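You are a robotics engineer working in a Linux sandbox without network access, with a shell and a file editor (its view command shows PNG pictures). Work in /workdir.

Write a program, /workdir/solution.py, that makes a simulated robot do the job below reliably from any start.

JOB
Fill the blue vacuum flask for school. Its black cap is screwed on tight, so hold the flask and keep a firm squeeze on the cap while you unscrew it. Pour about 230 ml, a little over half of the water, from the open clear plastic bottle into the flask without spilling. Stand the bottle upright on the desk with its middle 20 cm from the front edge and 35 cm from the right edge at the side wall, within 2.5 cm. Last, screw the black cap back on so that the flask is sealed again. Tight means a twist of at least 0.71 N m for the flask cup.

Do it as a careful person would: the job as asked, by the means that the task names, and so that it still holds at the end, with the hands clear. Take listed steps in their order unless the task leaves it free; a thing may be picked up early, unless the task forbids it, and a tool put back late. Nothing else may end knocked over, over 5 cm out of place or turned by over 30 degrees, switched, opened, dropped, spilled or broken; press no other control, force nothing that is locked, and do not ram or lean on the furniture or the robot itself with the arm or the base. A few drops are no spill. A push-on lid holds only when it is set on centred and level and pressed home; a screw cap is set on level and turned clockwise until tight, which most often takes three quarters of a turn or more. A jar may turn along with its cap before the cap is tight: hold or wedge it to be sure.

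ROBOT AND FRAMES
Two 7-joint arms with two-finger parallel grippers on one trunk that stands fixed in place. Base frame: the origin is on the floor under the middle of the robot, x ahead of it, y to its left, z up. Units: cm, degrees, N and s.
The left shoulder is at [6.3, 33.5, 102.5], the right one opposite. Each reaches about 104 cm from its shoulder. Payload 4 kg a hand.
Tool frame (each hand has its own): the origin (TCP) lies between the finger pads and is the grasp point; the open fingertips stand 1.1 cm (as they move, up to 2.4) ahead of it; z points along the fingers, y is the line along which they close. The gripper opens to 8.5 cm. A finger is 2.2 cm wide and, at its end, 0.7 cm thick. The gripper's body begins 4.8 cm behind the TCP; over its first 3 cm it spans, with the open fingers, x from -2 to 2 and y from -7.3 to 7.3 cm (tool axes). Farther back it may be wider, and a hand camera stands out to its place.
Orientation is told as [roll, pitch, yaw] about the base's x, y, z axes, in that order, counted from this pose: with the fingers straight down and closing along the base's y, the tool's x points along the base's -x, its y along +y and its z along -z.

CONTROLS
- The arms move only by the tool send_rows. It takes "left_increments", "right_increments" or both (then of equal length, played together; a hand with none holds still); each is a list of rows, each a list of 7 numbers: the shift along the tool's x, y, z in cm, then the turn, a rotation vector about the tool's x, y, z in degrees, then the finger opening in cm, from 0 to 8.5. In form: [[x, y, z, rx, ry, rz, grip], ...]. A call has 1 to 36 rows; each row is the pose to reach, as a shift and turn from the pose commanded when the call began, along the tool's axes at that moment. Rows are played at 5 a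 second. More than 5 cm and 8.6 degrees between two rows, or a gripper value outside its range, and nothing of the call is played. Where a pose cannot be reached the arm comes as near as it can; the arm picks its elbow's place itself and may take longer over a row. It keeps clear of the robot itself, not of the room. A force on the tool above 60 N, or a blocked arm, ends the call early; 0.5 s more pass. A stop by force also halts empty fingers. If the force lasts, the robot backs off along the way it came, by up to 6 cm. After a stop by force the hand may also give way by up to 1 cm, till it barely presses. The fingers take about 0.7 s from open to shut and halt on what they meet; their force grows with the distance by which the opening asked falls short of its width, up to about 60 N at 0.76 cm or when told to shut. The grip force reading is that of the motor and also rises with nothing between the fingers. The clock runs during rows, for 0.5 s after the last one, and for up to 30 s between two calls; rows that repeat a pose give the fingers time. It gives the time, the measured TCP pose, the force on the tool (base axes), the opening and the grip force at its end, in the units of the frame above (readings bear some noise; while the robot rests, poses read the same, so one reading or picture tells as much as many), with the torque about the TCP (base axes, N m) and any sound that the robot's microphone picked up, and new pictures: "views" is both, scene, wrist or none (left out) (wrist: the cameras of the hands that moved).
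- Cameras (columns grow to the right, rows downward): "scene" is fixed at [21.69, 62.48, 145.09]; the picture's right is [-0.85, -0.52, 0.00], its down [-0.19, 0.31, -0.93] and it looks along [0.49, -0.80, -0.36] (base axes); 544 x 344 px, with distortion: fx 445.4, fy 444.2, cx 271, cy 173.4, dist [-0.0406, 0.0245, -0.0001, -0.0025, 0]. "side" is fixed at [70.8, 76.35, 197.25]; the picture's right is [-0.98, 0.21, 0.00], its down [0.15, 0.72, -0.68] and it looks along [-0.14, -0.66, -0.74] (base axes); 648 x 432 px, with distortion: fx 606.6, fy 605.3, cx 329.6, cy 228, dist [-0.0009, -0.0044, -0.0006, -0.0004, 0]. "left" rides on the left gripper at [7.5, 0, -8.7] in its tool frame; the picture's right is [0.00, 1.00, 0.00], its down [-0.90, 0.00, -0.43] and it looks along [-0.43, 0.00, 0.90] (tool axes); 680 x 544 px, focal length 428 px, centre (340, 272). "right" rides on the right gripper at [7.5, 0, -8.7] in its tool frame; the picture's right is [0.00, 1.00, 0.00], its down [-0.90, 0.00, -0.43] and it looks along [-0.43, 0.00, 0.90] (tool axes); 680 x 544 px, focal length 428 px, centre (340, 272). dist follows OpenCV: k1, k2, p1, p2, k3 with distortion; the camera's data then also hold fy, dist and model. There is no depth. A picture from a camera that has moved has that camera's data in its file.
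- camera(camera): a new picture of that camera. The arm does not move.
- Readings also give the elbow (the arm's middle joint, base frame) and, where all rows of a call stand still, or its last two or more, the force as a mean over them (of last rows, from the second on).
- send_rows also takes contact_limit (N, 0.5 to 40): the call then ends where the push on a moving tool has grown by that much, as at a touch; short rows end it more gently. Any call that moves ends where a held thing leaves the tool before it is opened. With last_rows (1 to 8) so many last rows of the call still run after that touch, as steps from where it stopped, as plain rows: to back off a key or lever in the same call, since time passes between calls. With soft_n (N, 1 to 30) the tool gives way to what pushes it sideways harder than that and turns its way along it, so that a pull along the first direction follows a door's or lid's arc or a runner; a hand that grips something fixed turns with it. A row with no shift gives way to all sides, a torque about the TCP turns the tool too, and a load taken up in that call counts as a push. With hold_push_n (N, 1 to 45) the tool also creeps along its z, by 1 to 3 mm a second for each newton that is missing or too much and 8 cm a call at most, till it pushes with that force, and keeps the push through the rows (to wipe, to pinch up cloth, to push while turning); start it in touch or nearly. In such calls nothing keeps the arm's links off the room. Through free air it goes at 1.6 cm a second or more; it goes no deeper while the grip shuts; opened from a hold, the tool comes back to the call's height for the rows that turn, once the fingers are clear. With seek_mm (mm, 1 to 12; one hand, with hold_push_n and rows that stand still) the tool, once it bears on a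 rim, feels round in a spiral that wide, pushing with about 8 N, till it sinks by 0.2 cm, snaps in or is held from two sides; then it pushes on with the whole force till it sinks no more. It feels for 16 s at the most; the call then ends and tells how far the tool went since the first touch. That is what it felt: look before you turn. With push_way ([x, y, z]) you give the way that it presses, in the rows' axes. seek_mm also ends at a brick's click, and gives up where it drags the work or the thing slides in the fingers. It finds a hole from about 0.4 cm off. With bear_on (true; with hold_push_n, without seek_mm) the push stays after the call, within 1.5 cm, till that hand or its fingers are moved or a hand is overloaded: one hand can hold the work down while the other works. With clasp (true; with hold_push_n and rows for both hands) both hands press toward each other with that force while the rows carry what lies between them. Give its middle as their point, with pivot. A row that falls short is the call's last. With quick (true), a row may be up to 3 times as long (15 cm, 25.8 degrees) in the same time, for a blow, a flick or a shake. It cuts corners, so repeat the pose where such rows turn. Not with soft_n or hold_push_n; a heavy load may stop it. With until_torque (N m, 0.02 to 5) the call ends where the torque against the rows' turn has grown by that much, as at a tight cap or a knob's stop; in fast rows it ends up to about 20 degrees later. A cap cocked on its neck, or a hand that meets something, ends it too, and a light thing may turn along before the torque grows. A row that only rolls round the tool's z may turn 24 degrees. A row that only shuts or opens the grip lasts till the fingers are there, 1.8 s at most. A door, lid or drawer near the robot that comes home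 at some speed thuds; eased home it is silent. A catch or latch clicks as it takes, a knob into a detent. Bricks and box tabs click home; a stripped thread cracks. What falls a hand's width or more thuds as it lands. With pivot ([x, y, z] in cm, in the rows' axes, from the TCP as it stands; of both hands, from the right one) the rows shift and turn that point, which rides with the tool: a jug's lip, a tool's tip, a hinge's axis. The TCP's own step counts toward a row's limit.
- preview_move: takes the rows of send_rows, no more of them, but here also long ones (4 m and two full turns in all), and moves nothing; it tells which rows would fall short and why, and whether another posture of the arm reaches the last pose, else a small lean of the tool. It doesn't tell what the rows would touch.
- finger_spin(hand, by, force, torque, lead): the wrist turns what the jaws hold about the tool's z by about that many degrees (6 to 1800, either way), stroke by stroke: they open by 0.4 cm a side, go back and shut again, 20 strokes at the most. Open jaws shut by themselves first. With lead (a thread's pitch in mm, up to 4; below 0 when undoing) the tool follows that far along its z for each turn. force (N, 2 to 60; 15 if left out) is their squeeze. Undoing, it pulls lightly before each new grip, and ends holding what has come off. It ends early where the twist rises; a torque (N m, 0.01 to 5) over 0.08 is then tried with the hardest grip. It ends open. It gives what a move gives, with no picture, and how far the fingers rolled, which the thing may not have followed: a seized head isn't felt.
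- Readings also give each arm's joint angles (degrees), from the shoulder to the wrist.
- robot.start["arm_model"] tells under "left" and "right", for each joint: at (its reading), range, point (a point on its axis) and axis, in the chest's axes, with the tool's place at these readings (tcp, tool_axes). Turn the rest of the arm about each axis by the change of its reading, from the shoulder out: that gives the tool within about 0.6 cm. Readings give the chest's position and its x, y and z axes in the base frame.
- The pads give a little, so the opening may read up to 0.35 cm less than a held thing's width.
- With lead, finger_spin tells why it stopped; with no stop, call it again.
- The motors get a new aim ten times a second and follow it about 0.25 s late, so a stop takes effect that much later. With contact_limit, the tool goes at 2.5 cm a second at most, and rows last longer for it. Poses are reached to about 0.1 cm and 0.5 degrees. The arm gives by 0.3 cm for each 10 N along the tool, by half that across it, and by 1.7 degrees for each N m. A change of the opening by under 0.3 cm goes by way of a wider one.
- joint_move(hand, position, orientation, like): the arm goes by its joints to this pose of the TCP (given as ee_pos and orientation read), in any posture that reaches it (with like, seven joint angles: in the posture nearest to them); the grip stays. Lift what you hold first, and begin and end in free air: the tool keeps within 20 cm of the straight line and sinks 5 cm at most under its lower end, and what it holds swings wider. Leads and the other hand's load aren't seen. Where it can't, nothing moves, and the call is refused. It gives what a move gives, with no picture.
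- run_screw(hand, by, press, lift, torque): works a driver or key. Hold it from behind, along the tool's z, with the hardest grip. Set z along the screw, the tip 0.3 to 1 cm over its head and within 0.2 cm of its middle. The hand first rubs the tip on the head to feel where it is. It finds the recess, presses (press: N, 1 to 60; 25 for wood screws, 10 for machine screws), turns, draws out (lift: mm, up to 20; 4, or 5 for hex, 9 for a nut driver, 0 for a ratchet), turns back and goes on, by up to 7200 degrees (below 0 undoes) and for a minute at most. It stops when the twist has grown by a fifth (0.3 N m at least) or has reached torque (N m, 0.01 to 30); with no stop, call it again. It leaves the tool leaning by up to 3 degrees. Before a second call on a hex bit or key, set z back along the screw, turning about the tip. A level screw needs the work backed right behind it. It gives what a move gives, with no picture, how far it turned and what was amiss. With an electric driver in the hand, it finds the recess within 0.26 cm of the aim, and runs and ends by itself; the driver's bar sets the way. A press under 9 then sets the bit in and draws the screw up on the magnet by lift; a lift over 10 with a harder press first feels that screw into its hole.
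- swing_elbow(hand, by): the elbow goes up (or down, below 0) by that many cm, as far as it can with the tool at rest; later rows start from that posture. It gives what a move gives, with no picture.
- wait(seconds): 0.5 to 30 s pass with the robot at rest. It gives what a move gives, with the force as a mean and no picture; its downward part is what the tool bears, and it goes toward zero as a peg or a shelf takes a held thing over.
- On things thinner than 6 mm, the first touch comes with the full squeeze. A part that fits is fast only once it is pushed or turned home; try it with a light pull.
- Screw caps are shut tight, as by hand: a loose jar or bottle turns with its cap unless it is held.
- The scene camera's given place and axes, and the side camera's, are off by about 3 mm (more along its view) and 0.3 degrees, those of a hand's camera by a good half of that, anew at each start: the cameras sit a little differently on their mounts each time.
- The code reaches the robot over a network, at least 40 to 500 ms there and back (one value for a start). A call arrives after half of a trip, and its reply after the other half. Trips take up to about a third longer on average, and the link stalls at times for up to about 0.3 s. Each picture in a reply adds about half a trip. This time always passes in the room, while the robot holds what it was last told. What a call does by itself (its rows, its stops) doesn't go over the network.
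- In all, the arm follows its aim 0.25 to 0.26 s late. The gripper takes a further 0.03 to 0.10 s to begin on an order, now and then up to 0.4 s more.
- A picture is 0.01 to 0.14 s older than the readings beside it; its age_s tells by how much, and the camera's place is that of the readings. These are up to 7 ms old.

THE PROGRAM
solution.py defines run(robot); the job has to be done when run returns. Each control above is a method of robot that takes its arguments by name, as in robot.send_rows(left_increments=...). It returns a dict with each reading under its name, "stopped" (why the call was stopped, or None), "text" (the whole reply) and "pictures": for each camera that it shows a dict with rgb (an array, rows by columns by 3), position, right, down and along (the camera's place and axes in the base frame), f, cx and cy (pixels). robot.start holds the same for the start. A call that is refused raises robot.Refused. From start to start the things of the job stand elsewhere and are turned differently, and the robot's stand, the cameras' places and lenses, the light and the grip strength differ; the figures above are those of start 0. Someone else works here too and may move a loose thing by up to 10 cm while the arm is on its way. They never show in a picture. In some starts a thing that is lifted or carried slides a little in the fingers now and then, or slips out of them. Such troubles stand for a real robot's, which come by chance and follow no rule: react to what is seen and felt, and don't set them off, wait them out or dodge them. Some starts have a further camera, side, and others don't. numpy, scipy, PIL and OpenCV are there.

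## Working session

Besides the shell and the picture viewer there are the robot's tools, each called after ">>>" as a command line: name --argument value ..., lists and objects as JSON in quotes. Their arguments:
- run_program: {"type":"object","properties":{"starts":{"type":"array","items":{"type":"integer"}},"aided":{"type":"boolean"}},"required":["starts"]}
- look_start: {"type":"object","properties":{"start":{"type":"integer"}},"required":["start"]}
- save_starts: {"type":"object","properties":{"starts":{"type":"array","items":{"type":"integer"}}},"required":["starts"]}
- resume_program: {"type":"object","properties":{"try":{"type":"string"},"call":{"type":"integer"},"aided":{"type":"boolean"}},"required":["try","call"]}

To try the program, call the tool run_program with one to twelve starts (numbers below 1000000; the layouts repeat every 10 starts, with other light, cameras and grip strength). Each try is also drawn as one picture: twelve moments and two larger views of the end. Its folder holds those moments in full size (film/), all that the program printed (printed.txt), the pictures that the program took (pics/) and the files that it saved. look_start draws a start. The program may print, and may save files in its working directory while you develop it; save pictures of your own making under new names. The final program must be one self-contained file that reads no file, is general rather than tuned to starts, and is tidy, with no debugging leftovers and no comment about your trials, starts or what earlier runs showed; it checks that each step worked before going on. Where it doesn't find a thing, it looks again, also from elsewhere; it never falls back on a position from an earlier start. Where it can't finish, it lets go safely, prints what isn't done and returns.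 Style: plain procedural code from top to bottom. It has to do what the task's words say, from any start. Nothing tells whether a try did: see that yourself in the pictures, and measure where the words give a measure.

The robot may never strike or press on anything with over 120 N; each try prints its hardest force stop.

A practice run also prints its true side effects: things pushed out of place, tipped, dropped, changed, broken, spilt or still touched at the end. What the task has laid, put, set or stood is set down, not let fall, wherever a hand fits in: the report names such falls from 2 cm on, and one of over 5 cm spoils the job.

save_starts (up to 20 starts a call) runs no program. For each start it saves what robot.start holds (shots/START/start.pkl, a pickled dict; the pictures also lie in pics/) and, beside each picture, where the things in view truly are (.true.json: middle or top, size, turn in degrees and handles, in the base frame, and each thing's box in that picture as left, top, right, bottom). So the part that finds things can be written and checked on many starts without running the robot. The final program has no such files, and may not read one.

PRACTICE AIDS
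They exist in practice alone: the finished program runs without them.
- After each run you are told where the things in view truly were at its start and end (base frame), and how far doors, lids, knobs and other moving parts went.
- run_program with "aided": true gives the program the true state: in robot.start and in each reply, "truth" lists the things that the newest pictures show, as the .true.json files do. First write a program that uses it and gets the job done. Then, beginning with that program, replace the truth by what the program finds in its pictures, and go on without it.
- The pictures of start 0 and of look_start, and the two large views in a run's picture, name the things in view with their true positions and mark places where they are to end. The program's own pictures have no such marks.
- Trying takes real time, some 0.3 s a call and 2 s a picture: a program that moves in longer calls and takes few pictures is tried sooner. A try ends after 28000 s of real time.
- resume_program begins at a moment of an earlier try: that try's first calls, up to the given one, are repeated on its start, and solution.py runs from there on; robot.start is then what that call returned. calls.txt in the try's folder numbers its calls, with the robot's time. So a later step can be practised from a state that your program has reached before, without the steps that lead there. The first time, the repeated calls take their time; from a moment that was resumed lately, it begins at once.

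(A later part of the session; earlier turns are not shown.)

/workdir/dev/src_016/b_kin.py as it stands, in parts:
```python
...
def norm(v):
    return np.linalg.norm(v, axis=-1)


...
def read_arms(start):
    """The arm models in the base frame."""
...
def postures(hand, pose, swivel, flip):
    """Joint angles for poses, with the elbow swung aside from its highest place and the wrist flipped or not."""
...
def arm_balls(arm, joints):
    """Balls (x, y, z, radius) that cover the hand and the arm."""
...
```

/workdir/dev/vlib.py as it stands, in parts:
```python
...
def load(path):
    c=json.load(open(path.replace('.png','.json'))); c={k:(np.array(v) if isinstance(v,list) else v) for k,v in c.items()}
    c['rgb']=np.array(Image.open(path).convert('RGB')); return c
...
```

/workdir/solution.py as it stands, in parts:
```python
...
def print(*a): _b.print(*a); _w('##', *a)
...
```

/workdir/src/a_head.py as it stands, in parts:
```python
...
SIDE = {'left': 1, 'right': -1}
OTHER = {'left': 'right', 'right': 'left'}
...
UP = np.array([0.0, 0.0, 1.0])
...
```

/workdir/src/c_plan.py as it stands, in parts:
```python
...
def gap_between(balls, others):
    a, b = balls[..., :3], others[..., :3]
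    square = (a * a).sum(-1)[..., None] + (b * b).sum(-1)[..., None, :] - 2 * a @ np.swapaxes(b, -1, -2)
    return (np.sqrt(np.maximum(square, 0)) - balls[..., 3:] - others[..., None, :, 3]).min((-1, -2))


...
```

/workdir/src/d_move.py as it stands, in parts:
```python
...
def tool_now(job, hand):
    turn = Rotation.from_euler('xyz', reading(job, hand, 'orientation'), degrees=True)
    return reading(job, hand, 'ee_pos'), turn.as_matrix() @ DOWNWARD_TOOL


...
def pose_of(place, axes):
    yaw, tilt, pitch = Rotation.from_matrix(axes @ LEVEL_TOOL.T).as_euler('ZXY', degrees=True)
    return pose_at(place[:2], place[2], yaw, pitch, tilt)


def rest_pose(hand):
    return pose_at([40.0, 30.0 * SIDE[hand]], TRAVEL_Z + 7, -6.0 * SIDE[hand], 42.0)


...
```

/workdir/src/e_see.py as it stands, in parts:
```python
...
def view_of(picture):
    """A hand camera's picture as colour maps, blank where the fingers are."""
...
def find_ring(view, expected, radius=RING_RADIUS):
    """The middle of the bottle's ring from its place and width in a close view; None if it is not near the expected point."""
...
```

```bash
cd /workdir && cat dev/trace.py dev/lib.py dev/t_start.py; ls dev runs shots | head -150
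```

```text
# ======== development trace ========
import time as _time, builtins as _b
np.set_printoptions(precision=2, suppress=True, linewidth=200)
_log = open('trace.txt', 'w'); _T = {}; _t0 = _time.time(); _n = [0]
def _w(*a): _b.print(*a, file=_log, flush=True)
def print(*a): _b.print(*a); _w('##', *a)
def _fmt(v): return np.round(np.array(v, float), 2).tolist()
class _R:
    def __init__(s, r): s._r = r; s.start = r.start; s.Refused = r.Refused
    def __getattr__(s, name):
        def call(**k):
            import sys
            fr = sys._getframe(1); who = []
            while fr and len(who) < 4:
                who.append(fr.f_code.co_name); fr = fr.f_back
            _n[0] += 1
            r = getattr(s._r, name)(**k)
            h = k.get('hand') or k.get('camera') or ('left' if 'left_increments' in k else 'right' if 'right_increments' in k else _T.get('h', 'right')); _T['h'] = h
            o = f"[{_n[0]}] {_time.time()-_t0:.0f}s {'<'.join(who[1:])} {h[0].upper()}"
            if name == 'camera':
                o += ' PIC ' + ' '.join(f"{t['name'].split()[-1]}{t['centre']}y{t['yaw']:.0f}t{t['tilt']}" for t in r.get('truth') or [] if t['name'] in ('vacuum flask', 'water bottle', 'flask cup'))
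            else:
                o += f" t={r['t']} p={r[h+'_ee_pos']} F={r.get(h+'_mean force', r[h+'_force'])} T={r[h+'_torque']} g={r[h+'_finger_gap']}/{r[h+'_finger_force']:.0f}"
                if name == 'joint_move': o += f" q={np.round(r[h+'_joint angles'])} like={np.round(k['like'])}"
                elif name == 'send_rows' and len(k[h+'_increments']) > 8: o += f" q={np.round(r[h+'_joint angles'])}"
                ex = [l for l in r['text'].split('\n') if l and not l.startswith(('left_', 'right_', 'chest', 't:', 'left joints', 'right joints'))]
                if ex: o += ' ' + str(ex)
            _w(o); return r
        return call
_fit, _plan, _survey, _run = fit_edges, plan, survey, run
def fit_edges(name, views, foot, *a, **k):
    r = _fit(name, views, foot, *a, **k); _w('   fit', name, _fmt(foot), '->', _fmt(r[0]), _fmt(r[1])); return r
_ring = find_ring
def find_ring(view, expected, *a):
    r = _ring(view, expected, *a); _w('   ring', _fmt(expected), '->', None if r is None else _fmt(r - expected)); return r
def plan(job, what, *a):
    t = _time.time(); w = _plan(job, what, *a)
    _w('   PLAN', what, f'{_time.time()-t:.0f}s', ' '.join(f"{k}={np.round(v, 1) if k != 'hand' else v}" for k, v in w.items() if k not in ('other', 'pose', 'joints', 'posture', 'hold_posture'))); return w
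def survey(job):
    _survey(job); _w('   SURVEY', job['cap_on'], _fmt(job['goal']), {k: _fmt(v) for k, v in job['things'].items()})
def run(robot):
    _run(_R(robot)); _b.print('real', round(_time.time() - _t0))
import re
import sys,time,pickle,glob,json,numpy as np
np.set_printoptions(precision=2,suppress=True,linewidth=170)
for f in 'a_head b_kin c_plan e_see'.split(): exec(open(f'/workdir/src/{f}.py').read())
LAY=[((77.4,8.8),(74.8,-1.1),57,-50),((60,-3.9),(54.6,-23.1),47,-55),((61.1,-15.1),(80.2,-2.5),57,-50),((77.6,15.9),(74.7,-26.4),52,-50),((64.1,21.8),(56.3,5.6),52,-55),((76.6,22),(70.5,6.4),52,-50),((54.9,21),(54.7,-16.7),47,-50),((62.7,41),(74.3,21.8),52,-50),((71.3,16),(63.5,-16.7),52,-50),((71.8,26),(61.2,-5.2),47,-50)]
from PIL import Image
def loadpic(path):
    c=json.load(open(path.replace('.png','.json'))); c['rgb']=np.array(Image.open(path).convert('RGB')); return c
def overlay(pic,name,foot,axes=np.eye(3),size=420):
    v=view_of(pic); P=np.concatenate([project(v,silhouette(v,o,foot,axes,90)[0]) for o,_,_ in EDGES[name]])
    Q=np.clip(P,0,[680,544]); c=(Q.min(0)+Q.max(0))/2; h=(Q.max(0)-Q.min(0)).max()/2+10; k=size/2/h
    M=np.array([[k,0,size/2-k*c[0]],[0,k,size/2-k*c[1]]]); im=cv2.warpAffine(pic['rgb'],M,(size,size),flags=cv2.INTER_CUBIC)
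    im=(255*(im/255)**0.7).astype(np.uint8)
    for p in P*k+M[:,2]: cv2.circle(im,tuple(int(x*16) for x in p),14,(255,0,0),-1,cv2.LINE_AA,4)
    return im
def sheet(ims,cols,out='/tmp/m1.png'):
    ims=ims+[ims[0]*0]*(-len(ims)%cols); Image.fromarray(np.vstack([np.hstack(ims[i:i+cols]) for i in range(0,len(ims),cols)])).save(out)
def pics_of(run):
    lines=[l for l in open(run+'/trace.txt') if ' PIC' in l]
    files=[f for f in sorted(glob.glob(run+'/pics/*.png')) if not f.split('/')[-1].startswith('000')]
    assert len(files)>=len(lines)-1,(len(files),len(lines))
    out=[]
    for l,f in zip(lines,files):
        tr={m[0]:(np.array(eval(m[1])),float(m[2]),float(m[3])) for m in re.findall(r'(\w+)(\[[-\d., ]+\])y(-?\d+)t(-?[\d.]+)',l)}
        out.append((l.split()[2],f,tr))
    return out
def surveys(pattern):
    for run in sorted(glob.glob(pattern)):
        s=int(run.split('start')[1]); cur=[]; last={}
        P=pics_of(run)+[('end',None,{})]
        groups=[]
        for who,f,tr in P:
            if who.startswith('survey'): cur.append((f,tr))
            elif cur: groups.append(cur); cur=[]
            if cur and len(cur)==5 and 0: pass
        for g in groups:
            tr={}
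            for f,t in g: tr.update(t)
            later=[t['cup'] for w,f,t in P if f and f>g[-1][0] and 'cup' in t]
            if 'cup' not in tr and later: tr['cup']=later[0]
            yield s,[f for f,_ in g][:5],tr
exec(open('/workdir/dev/lib.py').read())
exec(open('/workdir/src/d_move.py').read())
for d in sorted(glob.glob('/workdir/shots/*'),key=lambda d:int(d.split('/')[-1])):
    s=int(d.split('/')[-1]); st=pickle.load(open(d+'/start.pkl','rb')); arms=read_arms(st); o=f'{s} wall {LAY[s%10][3]}'
    for hand in SIDE:
        q=np.array(st[hand+'_joint angles']); goal=postures(hand,rest_pose(hand)[None],np.zeros(1),False)[0]
        Q=q+(goal-q)*np.linspace(0,1,30)[:,None]; B=arm_balls(arms[hand],Q)
        out=(SIDE[hand]*B[...,1]+B[...,3]).max(1)
        o+=f' | {np.round(st[hand+"_ee_pos"])} {np.round(q)} out {out[0]:.0f} {out.max():.0f} {out[-1]:.0f}' if hand=='right' else f' L {np.round(q)} out {out.max():.0f}'
    print(o)
dev:
e1.py
e2.py
e3.py
e3b.py
e4.py
e5.py
e6.py
e7.py
lib.py
mont.py
r_survey.py
src_016
t_hand.py
t_ik.py
t_neck.py
t_plan.py
t_plan2.py
t_ring.py
t_ring2.py
t_see.py
t_start.py
t_sv.py
trace.py
vlib.py
xlib.py

runs:
002_start7
003_start8
004_start8
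005_start8
006_start8
007_start8
008_start8
009_start8
010_start8
011_start8
012_start8
013_start0
013_start1
013_start13
013_start17
013_start2
013_start4
013_start5
013_start6
013_start8
013_start9
015_start20
015_start21
015_start22
015_start23
015_start24
015_start25
015_start26
015_start27
015_start28
015_start29
015_start30
015_start37
016_start40
016_start41
016_start43
016_start46
017_start52
017_start54
017_start55
017_start57
018_start100
018_start101
018_start102
018_start103
018_start104
018_start105
018_start106
018_start107
018_start108
018_start109
018_start116
018_start119

shots:
0
1
10
102
106
11
119
12
13
14
15
16
17
18
19
2
20
200
201
202
203
204
205
206
207
208
209
21
212
216
22
222
226
229
23
232
236
24
25
26
27
28
29
3
30
37
4
5
6
7
8
9
```

```bash
cd /workdir && ls runs/018_start106 runs/018_start106/pics | head -60; grep -n "heard" -r runs/01[78]*/trace.txt | cut -c1-300
```

```text
runs/018_start106:
calls.txt
film
film.png
pics
printed.txt
solution.py
trace.txt

runs/018_start106/pics:
000_left.json
000_left.png
000_right.json
000_right.png
000_scene.json
000_scene.png
000_side.json
000_side.png
009_left.json
009_left.png
010_right.json
010_right.png
012_left.json
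012_left.png
015_left.json
015_left.png
018_right.json
018_right.png
023_left.json
023_left.png
025_left.json
025_left.png
072_left.json
072_left.png
073_right.json
073_right.png
075_left.json
075_left.png
077_left.json
077_left.png
081_right.json
081_right.png
085_right.json
085_right.png
087_right.json
087_right.png
090_right.json
090_right.png
098_right.json
098_right.png
102_right.json
102_right.png
130_left.json
130_left.png
131_right.json
131_right.png
133_left.json
133_left.png
135_left.json
135_left.png
runs/018_start106/trace.txt:88:[73] 338s move<carry<move_bottle R t=193.4 p=[54.45, -16.53, 98.62] F=[0.2, 0.3, -4.4] T=[-0.02, 0.01, 0.01] g=5.55/50 ['heard: crack']
runs/018_start119/trace.txt:47:[40] 199s move<set_down<open_flask L t=109.4 p=[68.44, 55.02, 88.71] F=[0.1, -0.2, -3.1] T=[-0.01, -0.13, 0.03] g=0.0/28 q=[-37.  47. -10.  75. -27.  46.  77.] ['heard: thud', 'stopped in row 25 (left hand): the held thing left the tool; the commanded pose is now the m
```

```bash
cd /workdir && sed -n 76,112p runs/018_start106/trace.txt | cut -c1-260; cat runs/018_start106/printed.txt; for r in runs/01[5678]*; do echo $r $(grep -h "set_fingers<grip<move_bottle" $r/trace.txt | sed 's/.*g=//' | head -1) $(grep -h "move<carry<move_bottle" $r/trace.txt | head -2| sed 's/.*g=//' | cut -c1-8); done
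```

```text
[64] 316s approach<move_bottle<run R t=182.5 p=[48.27, -9.35, 117.99] F=[-0.7, 0.3, -0.2] T=[0.01, 0.03, 0.02] g=8.53/0 q=[  51.   29.  -17.   74.   63.  107. -114.] like=[  49.   30.  -20.   74.   65.  108. -115.]
[65] 319s recheck<approach<move_bottle R PIC flask[54.9, 21.0, 90.6]y103t0 bottle[54.7, -16.7, 88.6]y155t0 cup[64.7, 4.6, 81.3]y-171t0
   fit bottle [54.68, -16.76, 78.0] -> [54.5, -16.69, 78.0] [0.88]
[66] 321s move<approach<move_bottle R t=185.3 p=[47.91, -9.33, 91.76] F=[-0.7, -0.2, -0.1] T=[-0.02, 0.04, 0.02] g=8.49/0
[67] 324s recheck<approach<move_bottle R PIC flask[54.9, 21.0, 90.6]y103t0 bottle[54.7, -16.7, 88.6]y155t0 cup[64.7, 4.6, 81.3]y-171t0
   ring [54.5, -16.69, 97.9] -> [-0.17, 0.17, 0.22]
[68] 325s move<approach<move_bottle R t=186.8 p=[47.75, -9.14, 91.77] F=[-0.4, 0.0, -0.4] T=[0.0, 0.01, -0.02] g=8.52/0
[69] 328s move<approach<move_bottle R t=189.0 p=[54.26, -16.48, 89.89] F=[1.1, -0.4, 0.1] T=[-0.01, -0.01, -0.02] g=8.52/0
[70] 330s recheck<move_bottle<run R PIC flask[54.9, 21.0, 90.6]y103t0 bottle[54.7, -16.7, 88.6]y155t0 cup[64.7, 4.6, 81.3]y-171t0
   ring [54.33, -16.52, 97.9] -> [0.07, -0.06, 0.23]
[71] 332s move<move_bottle<run R t=190.3 p=[54.33, -16.59, 89.87] F=[0.7, -0.2, -0.2] T=[-0.02, 0.03, -0.01] g=8.47/0
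[72] 335s set_fingers<grip<move_bottle R t=191.9 p=[54.33, -16.49, 90.01] F=[0.38, 0.89, 1.73] T=[0.05, -0.07, 0.0] g=5.55/54
[73] 338s move<carry<move_bottle R t=193.4 p=[54.45, -16.53, 98.62] F=[0.2, 0.3, -4.4] T=[-0.02, 0.01, 0.01] g=5.55/50 ['heard: crack']
[74] 342s move<carry<move_bottle R t=195.4 p=[43.99, -6.1, 98.44] F=[1.1, 0.1, -3.6] T=[0.0, 0.04, -0.03] g=5.55/50
[75] 346s move<carry<move_bottle R t=197.3 p=[49.53, 7.33, 98.37] F=[0.3, 0.3, -4.7] T=[-0.01, -0.01, 0.02] g=5.55/51
[76] 347s move<carry<move_bottle R t=198.2 p=[49.52, 7.3, 98.43] F=[0.17, -0.14, -3.98] T=[0.02, 0.05, 0.04] g=5.55/50
[77] 351s pour<move_bottle<run R PIC flask[54.9, 21.0, 90.6]y103t0 bottle[50.0, 7.1, 97.1]y-177t1 cup[64.7, 4.6, 81.3]y-171t0
   ring [49.52, 7.3, 106.33] -> [0.42, -0.37, 0.22]
[78] 359s tilt_bottle<pour<move_bottle R t=201.7 p=[50.78, 11.81, 103.04] F=[0.0, -0.2, -3.6] T=[0.14, -0.02, 0.04] g=5.55/51 q=[ 70.  61.  -7.  63.  84. 102. -64.]
[79] 373s pour<move_bottle<run R t=208.4 p=[50.79, 11.76, 103.04] F=[-0.03, 0.05, -4.12] T=[0.16, -0.06, -0.01] g=5.55/51
[80] 377s aim_lip<pour<move_bottle R PIC flask[54.9, 21.0, 90.6]y103t0 bottle[50.9, 10.5, 102.4]y170t62 cup[64.7, 4.6, 81.3]y-171t0
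   fit neck [54.92, 20.98, 78.0] -> [55.29, 20.96, 78.0] [0.68]
   ring [53.29, 18.27, 106.75] -> [0.57, 0.0, 0.24]
[81] 379s move<aim_lip<pour R t=209.8 p=[51.15, 11.66, 103.14] F=[-0.1, -0.2, -4.0] T=[0.16, -0.06, 0.0] g=5.55/51
[82] 400s tilt_bottle<pour<move_bottle R t=211.8 p=[51.05, 11.49, 104.38] F=[0.3, -0.2, -3.9] T=[0.19, -0.01, -0.02] g=5.55/51
[83] 720s tilt_bottle<pour<move_bottle R t=219.0 p=[51.05, 11.35, 105.86] F=[-1.3, 0.0, -3.0] T=[0.12, -0.03, 0.0] g=5.55/50 q=[ 70.  61.  -7.  62.  87. 104. -37.]
[84] 808s tilt_bottle<pour<move_bottle R t=220.8 p=[51.07, 11.39, 106.13] F=[-1.0, 0.2, -2.6] T=[0.12, -0.01, -0.01] g=5.55/51
[85] 896s pour<move_bottle<run R t=223.3 p=[51.07, 11.39, 106.15] F=[-0.22, 0.02, -2.06] T=[0.09, -0.03, -0.01] g=5.55/50
[86] 929s tilt_bottle<pour<move_bottle R t=224.3 p=[51.07, 11.39, 106.15] F=[0.7, -0.4, -2.4] T=[0.09, 0.02, 0.0] g=5.55/50
[87] 1029s pour<move_bottle<run R t=226.8 p=[51.07, 11.39, 106.15] F=[0.01, -0.02, -2.04] T=[0.07, 0.0, 0.02] g=5.55/49
[88] 1067s tilt_bottle<pour<move_bottle R t=227.8 p=[51.07, 11.39, 106.24] F=[-0.6, 0.7, -2.7] T=[0.1, 0.0, 0.02] g=5.55/49
[89] 1151s pour<move_bottle<run R t=230.4 p=[51.06, 11.39, 106.24] F=[-0.1, 0.02, -2.01] T=[0.1, 0.02, 0.0] g=5.55/50
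[90] 1181s tilt_bottle<pour<move_bottle R t=231.4 p=[51.06, 11.4, 106.33] F=[-0.8, 0.4, -2.4] T=[0.07, -0.01, -0.01] g=5.55/50
[91] 1242s pour<move_bottle<run R t=233.9 p=[51.06, 11.4, 106.34] F=[0.21, 0.15, -1.96] T=[0.07, -0.02, -0.01] g=5.55/50
[92] 1270s tilt_bottle<pour<move_bottle R t=235.9 p=[51.23, 11.68, 103.06] F=[-0.3, -0.9, -1.2] T=[0.08, -0.04, -0.01] g=5.55/49
[93] 1280s pour<move_bottle<run R t=241.8 p=[51.24, 11.67, 103.14] F=[-0.07, 0.08, -1.89] T=[0.1, -0.05, 0.0] g=5.55/49
## 227 ml are in the flask.
The cap is off after 448 degrees.
227 ml are in the flask.
The cap is tight after 355 degrees, with 1.11 N m.
The job is done.
real 1660
runs/015_start20
runs/015_start21
runs/015_start22
runs/015_start23
runs/015_start24
runs/015_start25
runs/015_start26
runs/015_start27
runs/015_start28
runs/015_start29
runs/015_start30
runs/015_start37
runs/016_start40 5.99/45 ["right joints allow a turn about the tool's z of: [330.0, -80.0]"]
runs/016_start41 5.8/45 ["right joints allow a turn about the tool's z of: [20.0, -330.0]"]
runs/016_start43 5.79/49 ["left joints allow a turn about the tool's z of: [360.0, -330.0]"]
runs/016_start46 5.87/43 ["right joints allow a turn about the tool's z of: [20.0, -330.0]"]
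runs/017_start52 5.65/44 5.65/44 5.65/45
runs/017_start54 5.51/48 5.51/48 5.51/48
runs/017_start55 5.8/47 5.8/47 5.8/47
runs/017_start57 5.72/52 5.72/53 5.72/52
runs/018_start100 5.95/50 5.95/51 5.95/50
runs/018_start101 5.82/45 5.82/45 5.82/45
runs/018_start102 5.68/46 ['hardest press of base, trunk or arm so far: 43 N'] 5.68/46 5.68/46
runs/018_start103 5.63/54 5.63/55 5.63/55
runs/018_start104 5.61/47 5.61/45 5.61/46
runs/018_start105 5.51/59 5.49/58 5.49/58
runs/018_start106 5.55/54 5.55/50 5.55/50
runs/018_start107 5.98/46 5.98/46 5.98/46
runs/018_start108 5.91/50 5.91/50 5.91/50
runs/018_start109 5.8/52 5.78/50 5.78/51
runs/018_start116 5.6/50 5.54/50 5.54/50
runs/018_start119 5.92/50 5.92/49 5.92/49grep: runs/015_start20/trace.txt: No such file or directory
grep: runs/015_start20/trace.txt: No such file or directory
grep: runs/015_start21/trace.txt: No such file or directory
grep: runs/015_start21/trace.txt: No such file or directory
grep: runs/015_start22/trace.txt: No such file or directory
grep: runs/015_start22/trace.txt: No such file or directory
grep: runs/015_start23/trace.txt: No such file or directory
grep: runs/015_start23/trace.txt: No such file or directory
grep: runs/015_start24/trace.txt: No such file or directory
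grep: runs/015_start24/trace.txt: No such file or directory
grep: runs/015_start25/trace.txt: No such file or directory
grep: runs/015_start25/trace.txt: No such file or directory
grep: runs/015_start26/trace.txt: No such file or directory
grep: runs/015_start26/trace.txt: No such file or directory
grep: runs/015_start27/trace.txt: No such file or directory
grep: runs/015_start27/trace.txt: No such file or directory
grep: runs/015_start28/trace.txt: No such file or directory
grep: runs/015_start28/trace.txt: No such file or directory
grep: runs/015_start29/trace.txt: No such file or directory
grep: runs/015_start29/trace.txt: No such file or directory
grep: runs/015_start30/trace.txt: No such file or directory
grep: runs/015_start30/trace.txt: No such file or directory
grep: runs/015_start37/trace.txt: No such file or directory
grep: runs/015_start37/trace.txt: No such file or directory
```

```bash
cd /workdir && python dev/t_start.py; cat shots/106/pics/*left.true.json | head -80
```

```text
0 wall -50 L [ 30.   4.  -1.  65.   0. 110. 149.] out 43 | [ 34. -15. 124.] [ 29.   6.  -3.  64.   0. 110. 148.] out 40 43 42
1 wall -55 L [ 45.  17.   7.  49.  -2. 114. 141.] out 43 | [ 32. -20. 124.] [ 36.  -1.  10.  71.   0. 110. 153.] out 41 44 42
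2 wall -50 L [ 35.  13.  -5.  54.   1. 112. 141.] out 43 | [ 30. -22. 124.] [ 93. -10.  54.  75.   9. 111. 144.] out 47 51 42
3 wall -50 L [ 30.   4.  -1.  66.   0. 110. 149.] out 43 | [ 35. -15. 124.] [ 30.   6.  -3.  63.   0. 111. 147.] out 40 43 42
4 wall -55 L [ 60.  -5.  31.  74.   3. 110. 152.] out 47 | [ 37.  -6. 124.] [ 41.  18.   0.  48.   0. 114. 139.] out 40 43 42
5 wall -50 L [ 28.   1.   1.  69.   0. 110. 152.] out 43 | [ 37.  -6. 124.] [ 41.  18.  -0.  49.   0. 114. 139.] out 40 43 42
6 wall -50 L [ 42.  -1.  16.  71.   0. 110. 153.] out 45 | [ 36.  -9. 124.] [ 35.  13.  -4.  55.   1. 112. 142.] out 40 43 42
7 wall -50 L [ 91. -26.  50.  78.  22. 118. 147.] out 58 | [ 38.  -3. 124.] [ 44.  21.   1.  43.  -0. 116. 137.] out 40 43 42
8 wall -50 L [ 27.   1.  -1.  69.   0. 110. 152.] out 43 | [ 36. -10. 124.] [ 35.  12.  -2.  56.   1. 112. 142.] out 40 43 42
9 wall -50 L [ 64.  -6.  34.  74.   4. 110. 152.] out 47 | [ 36. -10. 124.] [ 35.  13.  -3.  55.   1. 112. 142.] out 40 43 42
10 wall -50 L [ 29.   6.  -3.  64.   0. 110. 148.] out 43 | [ 36. -11. 124.] [ 36.  11.  -0.  57.   0. 112. 144.] out 40 43 42
11 wall -55 L [ 28.  11. -11.  58.   2. 111. 142.] out 43 | [ 29. -23. 124.] [ 86. -12.  47.  76.   9. 111. 144.] out 48 51 42
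12 wall -50 L [ 41.  19.  -1.  47.   0. 114. 138.] out 43 | [ 33. -19. 124.] [ 28.   1.   0.  69.   0. 110. 152.] out 40 43 42
13 wall -50 L [ -34.    8.   14.   62.   -2.  111. -134.] out 65 | [ 36. -11. 124.] [ 36.  11.  -0.  57.   0. 112. 144.] out 40 43 42
14 wall -55 L [ 49.  -2.  23.  67.   1. 115. 154.] out 45 | [ 37.  -7. 124.] [ 40.  16.  -0.  50.   0. 113. 140.] out 40 43 42
15 wall -50 L [ 72.  -5.  42.  74.   4. 110. 150.] out 48 | [ 36.  -9. 124.] [ 35.  13.  -4.  55.   1. 112. 141.] out 40 43 42
16 wall -50 L [ 26.   4.  -5.  61.   0. 115. 150.] out 43 | [ 35. -13. 124.] [ 31.   8.  -4.  61.   1. 111. 145.] out 40 43 42
17 wall -50 L [ 27. -11.   8.  73.   2. 118. 162.] out 44 | [ 50. -34. 113.] [  37.   23.   61.   72.  -20.   96. -160.] out 41 46 42
18 wall -50 L [ 31.   1.   3.  69.  -0. 110. 152.] out 43 | [ 35. -13. 127.] [ 28.  10.  -9.  53.   2. 117. 144.] out 40 43 42
19 wall -50 L [ 31.   1.   3.  69.  -0. 110. 152.] out 43 | [ 36. -10. 124.] [ 36.  12.  -2.  56.   0. 112. 143.] out 40 43 42
20 wall -50 L [ 31.   5.  -1.  64.   0. 110. 148.] out 43 | [ 36. -11. 124.] [ 33.  10.  -4.  58.   1. 111. 144.] out 40 43 42
21 wall -55 L [ 35.  16.  -8.  51.   3. 113. 138.] out 43 | [ 32. -20. 124.] [ 42.  -2.  15.  71.   0. 110. 153.] out 41 45 42
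22 wall -50 L [ 33.  15. -10.  52.   3. 113. 139.] out 43 | [ 31. -22. 124.] [ 88.  -8.  53.  74.   7. 111. 147.] out 45 49 42
23 wall -50 L [ -27.    8.   22.   62.   -3.  111. -132.] out 65 | [ 35. -15. 124.] [ 29.   6.  -4.  63.   0. 110. 147.] out 40 43 42
24 wall -55 L [ 68.  -4.  39.  68.   2. 114. 152.] out 47 | [ 37.  -6. 124.] [ 40.  17.  -0.  50.   0. 114. 140.] out 40 43 42
25 wall -50 L [ 22.   6. -10.  58.   1. 116. 149.] out 43 | [ 36. -10. 124.] [ 34.  12.  -4.  56.   1. 112. 142.] out 40 43 42
26 wall -50 L [ 28.   6.  -5.  64.   0. 110. 148.] out 43 | [ 36. -10. 124.] [ 35.  13.  -3.  55.   1. 112. 142.] out 40 43 42
27 wall -50 L [ 47.  -5.  39.  74.   3. 110. 173.] out 45 | [ 38.  -2. 124.] [ 44.  23.   0.  41.   0. 116. 136.] out 40 43 42
28 wall -50 L [ -24.    8.   28.   62.   -4.  111. -130.] out 65 | [ 34. -16. 124.] [ 29.   5.  -3.  65.   0. 110. 149.] out 40 43 42
29 wall -50 L [ 28.   2.  -1.  68.   0. 110. 151.] out 43 | [ 37.  -7. 124.] [ 40.  16.  -1.  50.   0. 113. 140.] out 40 43 42
30 wall -50 L [ 28.   8.  -7.  61.   1. 111. 145.] out 43 | [ 36. -10. 124.] [ 36.  12.  -2.  56.   0. 112. 143.] out 40 43 42
37 wall -50 L [ 63.  -7.  51.  74.   6. 110. 170.] out 47 | [ 38.  -0. 124.] [ 46.  25.  -0.  37.   0. 118. 134.] out 40 43 42
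102 wall -50 L [ 26.  14. -17.  55.   4. 112. 139.] out 42 | [ 30. -23. 127.] [ 97. -11.  56.  69.  10. 117. 143.] out 47 51 42
106 wall -50 L [ 21.   3. -10.  66.   0. 110. 150.] out 43 | [ 36. -10. 124.] [ 34.  13.  -4.  55.   1. 112. 142.] out 40 43 42
119 wall -50 L [ -41.    8.   15.   62.   -2.  111. -125.] out 68 | [ 37.  -8. 124.] [ 38.  14.   0.  53.   0. 112. 142.] out 40 43 42
200 wall -50 L [ 25.   7. -10.  62.   1. 111. 146.] out 43 | [ 34. -17. 124.] [ 30.   4.  -1.  66.   0. 110. 150.] out 40 43 42
201 wall -55 L [ 28.  12. -12.  56.   3. 112. 141.] out 43 | [ 33. -18. 124.] [ 29.   2.   1.  68.   0. 110. 152.] out 40 43 42
202 wall -50 L [ 31.  11.  -8.  58.   2. 112. 143.] out 43 | [ 33. -19. 124.] [ 29.   1.   1.  69.   0. 110. 152.] out 40 43 42
203 wall -50 L [ -24.    8.   26.   62.   -4.  111. -132.] out 65 | [ 35. -13. 124.] [ 31.   8.  -4.  61.   0. 111. 146.] out 40 43 42
204 wall -55 L [ 29.   3.  -1.  67.   0. 110. 150.] out 43 | [ 36. -10. 124.] [ 34.  12.  -4.  56.   1. 112. 142.] out 40 43 42
205 wall -50 L [ 43.  -1.  16.  71.   0. 110. 153.] out 45 | [ 37.  -8. 124.] [ 39.  14.   0.  53.   0. 113. 141.] out 40 43 42
206 wall -50 L [ 29.   4.  -2.  65.   0. 110. 149.] out 43 | [ 36. -11. 124.] [ 33.  10.  -4.  58.   1. 111. 144.] out 40 43 42
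207 wall -50 L [ -74.   21. -112.   72.   21.  115.  150.] out 54 | [ 37.  -4. 124.] [ 42.  20.  -0.  45.   0. 115. 137.] out 40 43 42
208 wall -50 L [ 34.   3.   5.  67.  -0. 110. 151.] out 44 | [ 36. -11. 124.] [ 36.  11.  -0.  57.   0. 112. 144.] out 40 43 42
209 wall -50 L [ -41.    8.   15.   62.   -2.  111. -125.] out 68 | [ 36.  -9. 124.] [ 34.  13.  -5.  55.   1. 112. 141.] out 40 43 42
212 wall -50 L [ 35.  11.  -1.  58.   0. 112. 144.] out 43 | [ 33. -19. 124.] [ 29.   1.   1.  69.   0. 110. 152.] out 40 43 42
216 wall -50 L [ 31.  -2.   5.  72.   0. 110. 155.] out 44 | [ 36. -10. 124.] [ 36.  12.  -2.  56.   0. 112. 142.] out 40 43 42
222 wall -50 L [ 40.  18.  -1.  48.   0. 114. 138.] out 43 | [ 33. -18. 124.] [ 30.   1.   1.  68.   0. 110. 152.] out 40 43 42
226 wall -50 L [ 28.   3.  -1.  67.   0. 110. 150.] out 43 | [ 35. -13. 124.] [ 31.   8.  -4.  61.   1. 111. 145.] out 40 43 42
229 wall -50 L [ -36.    8.   21.   62.   -3.  111. -124.] out 68 | [ 36. -12. 124.] [ 32.  10.  -4.  59.   1. 111. 144.] out 40 43 42
232 wall -50 L [ 28.  12. -12.  56.   3. 112. 141.] out 43 | [ 31. -21. 124.] [ 82.  -6.  50.  73.   4. 110. 149.] out 44 48 42
236 wall -50 L [ 27.  -1.   1.  71.   0. 110. 154.] out 43 | [ 37.  -7. 124.] [ 39.  16.  -0.  51.   0. 113. 140.] out 40 43 42
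{"time_s": 0.0, "things": [{"name": "vacuum flask", "centre": [54.9, 21.0, 90.6], "size": [7.6, 7.6, 25.3], "yaw": 104.0, "tilt": 0, "foot_top_z": [78.0, 103.3], "box": [340, 265, 412, 375]}, {"name": "water bottle", "centre": [54.7, -16.7, 88.6], "size": [6.4, 6.4, 21.3], "yaw": 155.0, "tilt": 0, "foot_top_z": [78.0, 99.3], "box": [0, 268, 128, 393]}, {"name": "desk front strip", "top": [60.5, 19.0, 78.0], "size": [124.0, 25.0], "yaw": -90.0}, {"name": "flask cup", "centre": [54.9, 21.0, 101.2], "size": [7.4, 7.2, 6.6], "yaw": 104.0, "tilt": 0, "foot_top_z": [97.9, 104.5], "box": [341, 348, 419, 449]}]}
```

```bash
cd /workdir && for s in 106 100; do grep -n "recheck<move_bottle" -A3 runs/018_start$s/trace.txt | cut -c1-150; done; sed -n 68,76p runs/018_start106/calls.txt | cut -c1-200; for r in runs/01[78]*; do echo $r $(grep -h "set_fingers<grip<move_bottle" $r/trace.txt | sed 's/.*g=//' | head -1| cut -c1-8) $(grep -h "PLAN handle" $r/trace.txt | grep -o "bottle_pitch=[0-9.]*") $(grep -h -A1 "pour<move_bottle<run . PIC" $r/trace.txt | grep ring | head -1 | sed 's/.*->//'); done
```

```text
84:[70] 330s recheck<move_bottle<run R PIC flask[54.9, 21.0, 90.6]y103t0 bottle[54.7, -16.7, 88.6]y155t0 cup[64.7, 4.6, 81.3]y-171t0
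85-   ring [54.33, -16.52, 97.9] -> [0.07, -0.06, 0.23]
86-[71] 332s move<move_bottle<run R t=190.3 p=[54.33, -16.59, 89.87] F=[0.7, -0.2, -0.2] T=[-0.02, 0.03, -0.01] g=8.47/0
87-[72] 335s set_fingers<grip<move_bottle R t=191.9 p=[54.33, -16.49, 90.01] F=[0.38, 0.89, 1.73] T=[0.05, -0.07, 0.0] g=5.55/54
84:[70] 360s recheck<move_bottle<run R PIC flask[77.4, 8.7, 90.6]y146t0 bottle[74.8, -1.1, 88.6]y-179t0 cup[75.9, 27.5, 81.3]y106t0
85-   ring [74.36, -2.05, 97.9] -> [0.33, 0.59, 0.03]
86-[71] 361s move<move_bottle<run R t=201.1 p=[74.6, -1.44, 89.98] F=[-0.5, -0.3, 0.2] T=[0.01, 0.02, 0.0] g=8.52/0
87-[72] 363s set_fingers<grip<move_bottle R t=203.2 p=[74.61, -1.44, 90.06] F=[-0.19, -0.28, 0.3] T=[0.03, -0.04, -0.01] g=5.95/50
68 186.8 s send_rows
69 189.0 s send_rows
70 189.2 s camera
71 190.3 s send_rows
72 191.9 s send_rows
73 193.4 s send_rows
74 195.4 s send_rows
75 197.3 s send_rows
76 198.2 s send_rows
runs/017_start52 5.65/44 bottle_pitch=13.5 [0.01, -0.12, -0.1]
runs/017_start54 5.51/48 bottle_pitch=3.1 [0.41, -0.35, -0.17]
runs/017_start55 5.8/47 bottle_pitch=13.9 [-0.06, -0.02, 0.03]
runs/017_start57 5.72/52 bottle_pitch=13.0 [0.31, 0.05, 0.14]
runs/018_start100 5.95/50 bottle_pitch=13.1 [0.03, -0.08, -0.01]
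runs/018_start101 5.82/45 bottle_pitch=13.4 [-0.04, 0.11, -0.17]
runs/018_start102 5.68/46 bottle_pitch=13.5 [0.08, -0.07, 0.07]
runs/018_start103 5.63/54 bottle_pitch=2.8 [0.08, -0.16, 0.28]
runs/018_start104 5.61/47 bottle_pitch=3.1 [0.16, -0.05, -0.07]
runs/018_start105 5.51/59 bottle_pitch=13.9 [0.33, 0.05, -0.09]
runs/018_start106 5.55/54 bottle_pitch=9.8 [0.42, -0.37, 0.22]
runs/018_start107 5.98/46 bottle_pitch=13.0 [-0.03, -0.04, 0.04]
runs/018_start108 5.91/50 bottle_pitch=13.8 [-0.0, -0.16, 0.29]
runs/018_start109 5.8/52 bottle_pitch=10.7 [-0.18, 0.37, -0.4]
runs/018_start116 5.6/50 bottle_pitch=13.4 [0.29, -0.09, -0.08]
runs/018_start119 5.92/50 bottle_pitch=5.2 [-0.03, 0.15, 0.05]
```

```bash
cd /workdir && cat src/a_head.py src/b_kin.py src/c_plan.py src/e_see.py src/d_move.py > solution.py && cat >> solution.py <<'EOF'

def run(robot):
    np.set_printoptions(precision=2, suppress=True)
    r = robot.start
    hand = min(SIDE, key=lambda h: r[h+'_ee_pos'][2])
    job = {'reading': r}
    def ring():
        tcp, axes = tool_now(job, hand)
        v = view_of(robot.camera(camera=hand)['pictures'][hand])
        p = find_ring(v, tcp + 7.9*UP)
        return None if p is None else (p - tcp, norm(p - v['at']))
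    print('open', ring())
    for g in (6.6, 6.25, 5.9, 5.55, 5.2):
        job['reading'] = r = robot.send_rows(**{hand+'_increments': [[0,0,0,0,0,0,g]]*2})
        print(g, r['t'], r[hand+'_finger_gap'], r[hand+'_finger_force'], r['stopped'], [l for l in r['text'].split('\n') if 'heard' in l], ring())
EOF
```

```text
(no output)
```

>>> resume_program --try "018_start106" --call 71 --aided true

```text
start 106: the program ran to its end; ended at 198 s after 11 calls; force stops 0; side effects: water bottle is still touched; picture: runs/020_start106/film.png
truly, at the start (base frame, cm): vacuum flask middle [54.9, 21.0, 90.6], turned 104.0 degrees; water bottle middle [54.7, -16.7, 88.6], turned 155.0 degrees; desk front strip top [60.5, 19.0, 78.0], turned -90.0 degrees; flask cup middle [54.9, 21.0, 101.2], turned 104.0 degrees
truly, at the end (base frame, cm): vacuum flask middle [54.9, 20.9, 90.6], turned 102.0 degrees; water bottle middle [54.6, -16.9, 88.7], turned 155.0 degrees; desk front strip top [60.5, 19.0, 78.0], turned -90.0 degrees; lid middle [56.0, -25.0, 78.6], turned -90.0 degrees; flask cup middle [64.7, 4.7, 81.3], turned -171.0 degrees; top drawer unit drawer middle [69.4, -26.4, 60.3], slid to 0.0 (shut 0.0, open 44.5)
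truly, parts that move: light switch rocker turns from -7 (shut) to 7 (open) degrees: 7 at the start, 7 to 7 on the way, 7 at the end; second light switch rocker turns from -7 (shut) to 7 (open) degrees: 7 at the start, 7 to 7 on the way, 7 at the end; backpack zip pull turns from 0 (shut) to 175 (open) degrees: 24.9 at the start, 24.9 to 24.9 on the way, 24.9 at the end; green exercise book cover turns from 0 (shut) to 180 (open) degrees: -0 at the start, -0 to -0 on the way, -0 at the end; document case lid turns from 0 (shut) to 175 (open) degrees: -0 at the start, -0 to -0 on the way, -0 at the end; top drawer unit drawer slides from 0 (shut) to 445 (open) mm: 0 at the start, 0 to 0 on the way, 0 at the end
open (array([ 0.01, -0.08,  8.2 ]), np.float64(7.419154781108174))
6.6 189.9 6.59 0.2 None [] (array([ 0.02, -0.04,  8.21]), np.float64(7.385151118842035))
6.25 191.5 6.32 0.7 None [] (array([-0.13, -0.22,  8.22]), np.float64(7.430803643478173))
5.9 193.8 6.12 18.5 None [] (array([ 0.06, -0.42,  8.17]), np.float64(7.742679557788857))
5.55 195.5 6.01 32.6 None [] (array([ 0.22, -0.49,  8.17]), np.float64(7.884026490779174))
5.2 197.1 5.8 45.0 None [] (array([ 0.42, -0.77,  8.15]), np.float64(8.2373757658439))
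```

>>> resume_program --try "018_start100" --call 71 --aided true

```text
start 100: the program ran to its end; ended at 205 s after 11 calls; force stops 0; side effects: water bottle is still touched; picture: runs/021_start100/film.png
truly, at the start (base frame, cm): vacuum flask middle [77.4, 8.8, 90.6], turned 146.0 degrees; water bottle middle [74.8, -1.1, 88.6], turned -179.0 degrees; desk front strip top [70.5, 19.0, 78.0], turned -90.0 degrees; light switch rocker middle [21.3, -48.6, 129.3], turned to 7.0 degrees (shut -7.0, open 7.0)
truly, at the end (base frame, cm): vacuum flask middle [77.4, 8.7, 90.6], turned 146.0 degrees; water bottle middle [74.9, -1.1, 88.7], turned -179.0 degrees; desk front strip top [70.5, 19.0, 78.0], turned -90.0 degrees; lid middle [66.0, -25.0, 78.6], turned -90.0 degrees; backpack zip slider middle [95.7, 15.5, 84.7], turned -78.0 degrees; backpack zip pull middle [95.4, 17.1, 85.8], turned to 24.9 degrees (shut 0.0, open 175.0); flask cup middle [76.0, 27.6, 81.3], turned 107.0 degrees; front pocket zip slider middle [99.7, 20.7, 82.7], turned 19.0 degrees; top drawer unit drawer middle [79.4, -26.4, 60.3], slid to 0.0 (shut 0.0, open 44.5); document case lid middle [108.8, 22.7, 81.7], turned to -0.0 degrees (shut 0.0, open 175.0); green exercise book cover middle [108.5, 22.7, 79.5], turned to -0.0 degrees (shut 0.0, open 180.0); A4 writing pad middle [108.9, 22.7, 80.5], turned -83.0 degrees; clear document case middle [108.9, 22.7, 80.7], turned -83.0 degrees
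truly, parts that move: light switch rocker turns from -7 (shut) to 7 (open) degrees: 7 at the start, 7 to 7 on the way, 7 at the end; backpack zip pull turns from 0 (shut) to 175 (open) degrees: 24.9 at the start, 24.9 to 24.9 on the way, 24.9 at the end; document case lid turns from 0 (shut) to 175 (open) degrees: -0 at the start, -0 to -0 on the way, -0 at the end; green exercise book cover turns from 0 (shut) to 180 (open) degrees: -0 at the start, -0 to -0 on the way, -0 at the end; top drawer unit drawer slides from 0 (shut) to 445 (open) mm: 0 at the start, 0 to 0 on the way, 0 at the end
open (array([0.03, 0.05, 7.96]), np.float64(6.924752603519794))
6.6 199.3 6.64 0.2 None [] (array([0.03, 0.01, 7.95]), np.float64(6.915192482310279))
6.25 200.6 6.3 3.6 None [] (array([0.15, 0.05, 7.93]), np.float64(7.008110811982081))
5.9 202.2 6.17 17.4 None [] (array([0.23, 0.22, 7.89]), np.float64(7.225161276256107))
5.55 203.8 6.02 30.1 None [] (array([0.3 , 0.31, 7.86]), np.float64(7.324031549929871))
5.2 205.1 5.96 48.0 None [] (array([0.37, 0.41, 7.84]), np.float64(7.4570491836450294))
```

```bash
cd /workdir && for r in runs/01[78]*; do echo $r $(grep -h "PLAN handle" $r/trace.txt | grep -o "bottle_pitch=[0-9.]*") g$(grep -h "set_fingers<grip<move_bottle" $r/trace.txt | sed 's/.*g=//' | head -1| cut -c1-4) $(grep -h "aim_lip<pour<move_bottle . PIC" $r/trace.txt | grep -o "bottle\[[^]]*\]y[-0-9]*t[0-9]*" | sed 's/.*t/t/') W: $(grep -h " pour<move_bottle<run . t=" $r/trace.txt | sed 's/.*F=\[[^,]*, [^,]*, -\([0-9.]*\)\].*/\1/') $(grep -h "ml are" $r/printed.txt | cut -d' ' -f1); done
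```

```text
runs/017_start52 bottle_pitch=13.5 g5.65 t62 W: 4.16 2.4 2.31 1.93 1.89 231
runs/017_start54 bottle_pitch=3.1 g5.51 t62 W: 4.29 2.43 2.31 2.02 2.02 231
runs/017_start55 bottle_pitch=13.9 g5.8/ t62 W: 4.08 2.41 1.9 1.95 217
runs/017_start57 bottle_pitch=13.0 g5.72 t62 W: 4.17 2.39 2.11 1.96 1.97 224
runs/018_start100 bottle_pitch=13.1 g5.95 t62 W: 4.1 2.59 1.89 1.77 237
runs/018_start101 bottle_pitch=13.4 g5.82 t62 W: 4.08 2.27 1.85 1.86 226
runs/018_start102 bottle_pitch=13.5 g5.68 t62 W: 4.13 2.59 1.99 1.7 1.66 252
runs/018_start103 bottle_pitch=2.8 g5.63 t62 W: 4.12 2.49 1.78 1.84 232
runs/018_start104 bottle_pitch=3.1 g5.61 t62 W: 4.26 2.49 2.32 1.92 1.88 243
runs/018_start105 bottle_pitch=13.9 g5.51 t62 W: 4.14 2.22 2.15 1.83 1.85 233
runs/018_start106 bottle_pitch=9.8 g5.55 t62 W: 4.12 2.06 2.04 2.01 1.96 1.89 227
runs/018_start107 bottle_pitch=13.0 g5.98 t62 W: 4.19 2.42 2.17 2.01 1.75 249
runs/018_start108 bottle_pitch=13.8 g5.91 t62 W: 4.14 2.55 2.17 1.7 1.81 237
runs/018_start109 bottle_pitch=10.7 g5.8/ t62 W: 4.2 2.5 1.99 2.0 224
runs/018_start116 bottle_pitch=13.4 g5.6/ t62 W: 4.23 2.66 2.21 1.92 1.75 253
runs/018_start119 bottle_pitch=5.2 g5.92 t62 W: 4.1 2.48 1.98 1.75 1.74 240
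```

```bash
cd /workdir && cat > dev/t_start2.py <<'EOF'
exec(open('/workdir/dev/lib.py').read())
exec(open('/workdir/src/d_move.py').read())
def sweep(arm,a,b): return arm_balls(arm,a+(b-a)*np.linspace(0,1,30)[:,None])
for d in sorted(glob.glob('/workdir/shots/*'),key=lambda d:int(d.split('/')[-1])):
    s=int(d.split('/')[-1]); st=pickle.load(open(d+'/start.pkl','rb')); arms=read_arms(st); job={'reading':st}
    Q={h:np.array(st[h+'_joint angles']) for h in SIDE}; G={h:postures(h,rest_pose(h)[None],np.zeros(1),False)[0] for h in SIDE}
    o=''
    for hand in SIDE:
        q,goal=Q[hand],G[hand]; arm=arms[hand]
        pose=pose_of(*tool_now(job,hand))
        ext=lambda B:(SIDE[hand]*B[...,1]+B[...,3]).max()
        other=arm_balls(arms[OTHER[hand]],(Q if hand=='left' else G)[OTHER[hand]][None])
        B=sweep(arm,q,goal)
        mid=postures(hand,pose[None],np.zeros(1),False)[0]
        B2=np.concatenate([sweep(arm,q,mid),sweep(arm,mid,goal)])
        gap=gap_between(B,other).min(); low=(B[:,:19,2]-B[:,:19,3]).min()
        if ext(B)>45.5 or gap<3 or low<108: o+=f' {hand} {np.round(pose)} q{np.round(q)} mid{np.round(mid)} now {ext(B[:1]):.0f} direct {ext(B):.0f} via {ext(B2):.0f} gap {gap:.0f} {gap_between(B2,other).min():.0f} low {low:.0f}\n   '
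    if o: print(s,o.rstrip())
EOF
python dev/t_start2.py
```

```text
2  right [  30.  -22.  124. -180.   90.    0.    0.] q[ 93. -10.  54.  75.   9. 111. 144.] mid[ 24.  -4.   0.  74.  -0. 110. 156.] now 47 direct 51 via 47 gap 38 38 low 120
4  left [  31.   22.  124. -180.   90.    0.    0.] q[ 60.  -5.  31.  74.   3. 110. 152.] mid[ 25.  -3.  -0.  73.  -0. 110. 155.] now 43 direct 47 via 43 gap 14 14 low 120
7  left [  30.   35.  124. -180.   90.    0.    0.] q[ 91. -26.  50.  78.  22. 118. 147.] mid[  -5.   -7.    0.   77.    0.  111. -175.] now 58 direct 58 via 58 gap 18 18 low 121
9  left [  30.   22.  124. -180.   90.    0.    0.] q[ 64.  -6.  34.  74.   4. 110. 152.] mid[ 24.  -4.   0.  74.  -0. 110. 156.] now 44 direct 47 via 44 gap 18 18 low 120
11  right [  29.  -23.  124. -180.   90.    0.    0.] q[ 86. -12.  47.  76.   9. 111. 144.] mid[ 22.  -6.  -0.  75.  -0. 110. 158.] now 48 direct 51 via 48 gap 40 39 low 120
13  left [  31.   57.  124. -180.   90.    0.    0.] q[ -34.    8.   14.   62.   -2.  111. -134.] mid[ -44.    8.    0.   62.    0.  111. -136.] now 65 direct 65 via 65 gap 26 26 low 121
15  left [  31.   22.  124. -180.   90.    0.    0.] q[ 72.  -5.  42.  74.   4. 110. 150.] mid[ 25.  -3.   0.  73.  -0. 110. 155.] now 44 direct 48 via 44 gap 17 17 low 120
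17  right [  50.  -34.  113. -180.   90.    0.    0.] q[  37.   23.   61.   72.  -20.   96. -160.] mid[  -1.   17.    0.   71.   -0.   92. -179.] now 41 direct 46 via 42 gap 43 43 low 112
22  right [  31.  -22.  124. -180.   90.    0.    0.] q[ 88.  -8.  53.  74.   7. 111. 147.] mid[ 25.  -3.  -0.  73.  -0. 110. 155.] now 45 direct 49 via 45 gap 38 37 low 120
23  left [  31.   57.  124. -180.   90.    0.    0.] q[ -27.    8.   22.   62.   -3.  111. -132.] mid[ -44.    8.    0.   62.    0.  111. -136.] now 65 direct 65 via 65 gap 31 31 low 121
24  left [  31.   22.  127. -180.   90.    0.    0.] q[ 68.  -4.  39.  68.   2. 114. 152.] mid[ 25.  -2.  -0.  68.  -0. 114. 155.] now 42 direct 47 via 43 gap 14 14 low 121
28  left [  30.   58.  124. -180.   90.    0.    0.] q[ -24.    8.   28.   62.   -4.  111. -130.] mid[ -46.    8.   -0.   62.    0.  111. -134.] now 65 direct 65 via 65 gap 32 32 low 121
37  left [  34.   31.  124. -180.   90.    0.    0.] q[ 63.  -7.  51.  74.   6. 110. 170.] mid[  3.  -3.   0.  73.   0. 110. 177.] now 44 direct 47 via 44 gap 16 14 low 120
102  right [  30.  -23.  127. -180.   90.    0.    0.] q[ 97. -11.  56.  69.  10. 117. 143.] mid[ 23.  -4.  -0.  68.  -0. 115. 157.] now 47 direct 51 via 47 gap 39 39 low 121
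119  left [  27.   61.  124. -180.   90.    0.    0.] q[ -41.    8.   15.   62.   -2.  111. -125.] mid[ -53.    8.   -0.   62.    0.  111. -127.] now 68 direct 68 via 68 gap 24 24 low 121
203  left [  31.   57.  124. -180.   90.    0.    0.] q[ -24.    8.   26.   62.   -4.  111. -132.] mid[ -44.    8.    0.   62.    0.  111. -136.] now 65 direct 65 via 65 gap 29 29 low 121
207  left [  33.   32.  124. -180.   90.    0.    0.] q[ -74.   21. -112.   72.   21.  115.  150.] mid[  2.  -4.  -0.  73.   0. 110. 178.] now 54 direct 54 via 54 gap 10 18 low 114
209  left [  27.   61.  124. -180.   90.    0.    0.] q[ -41.    8.   15.   62.   -2.  111. -125.] mid[ -53.    8.   -0.   62.    0.  111. -127.] now 68 direct 68 via 68 gap 25 25 low 121
229  left [  27.   61.  124. -180.   90.    0.    0.] q[ -36.    8.   21.   62.   -3.  111. -124.] mid[ -53.    8.   -0.   62.    0.  111. -127.] now 68 direct 68 via 68 gap 28 28 low 121
232  right [ 31. -21. 124. 180.  90.   0.   0.] q[ 82.  -6.  50.  73.   4. 110. 149.] mid[ 25.  -2.  -0.  72.  -0. 110. 155.] now 44 direct 48 via 44 gap 37 37 low 120
```

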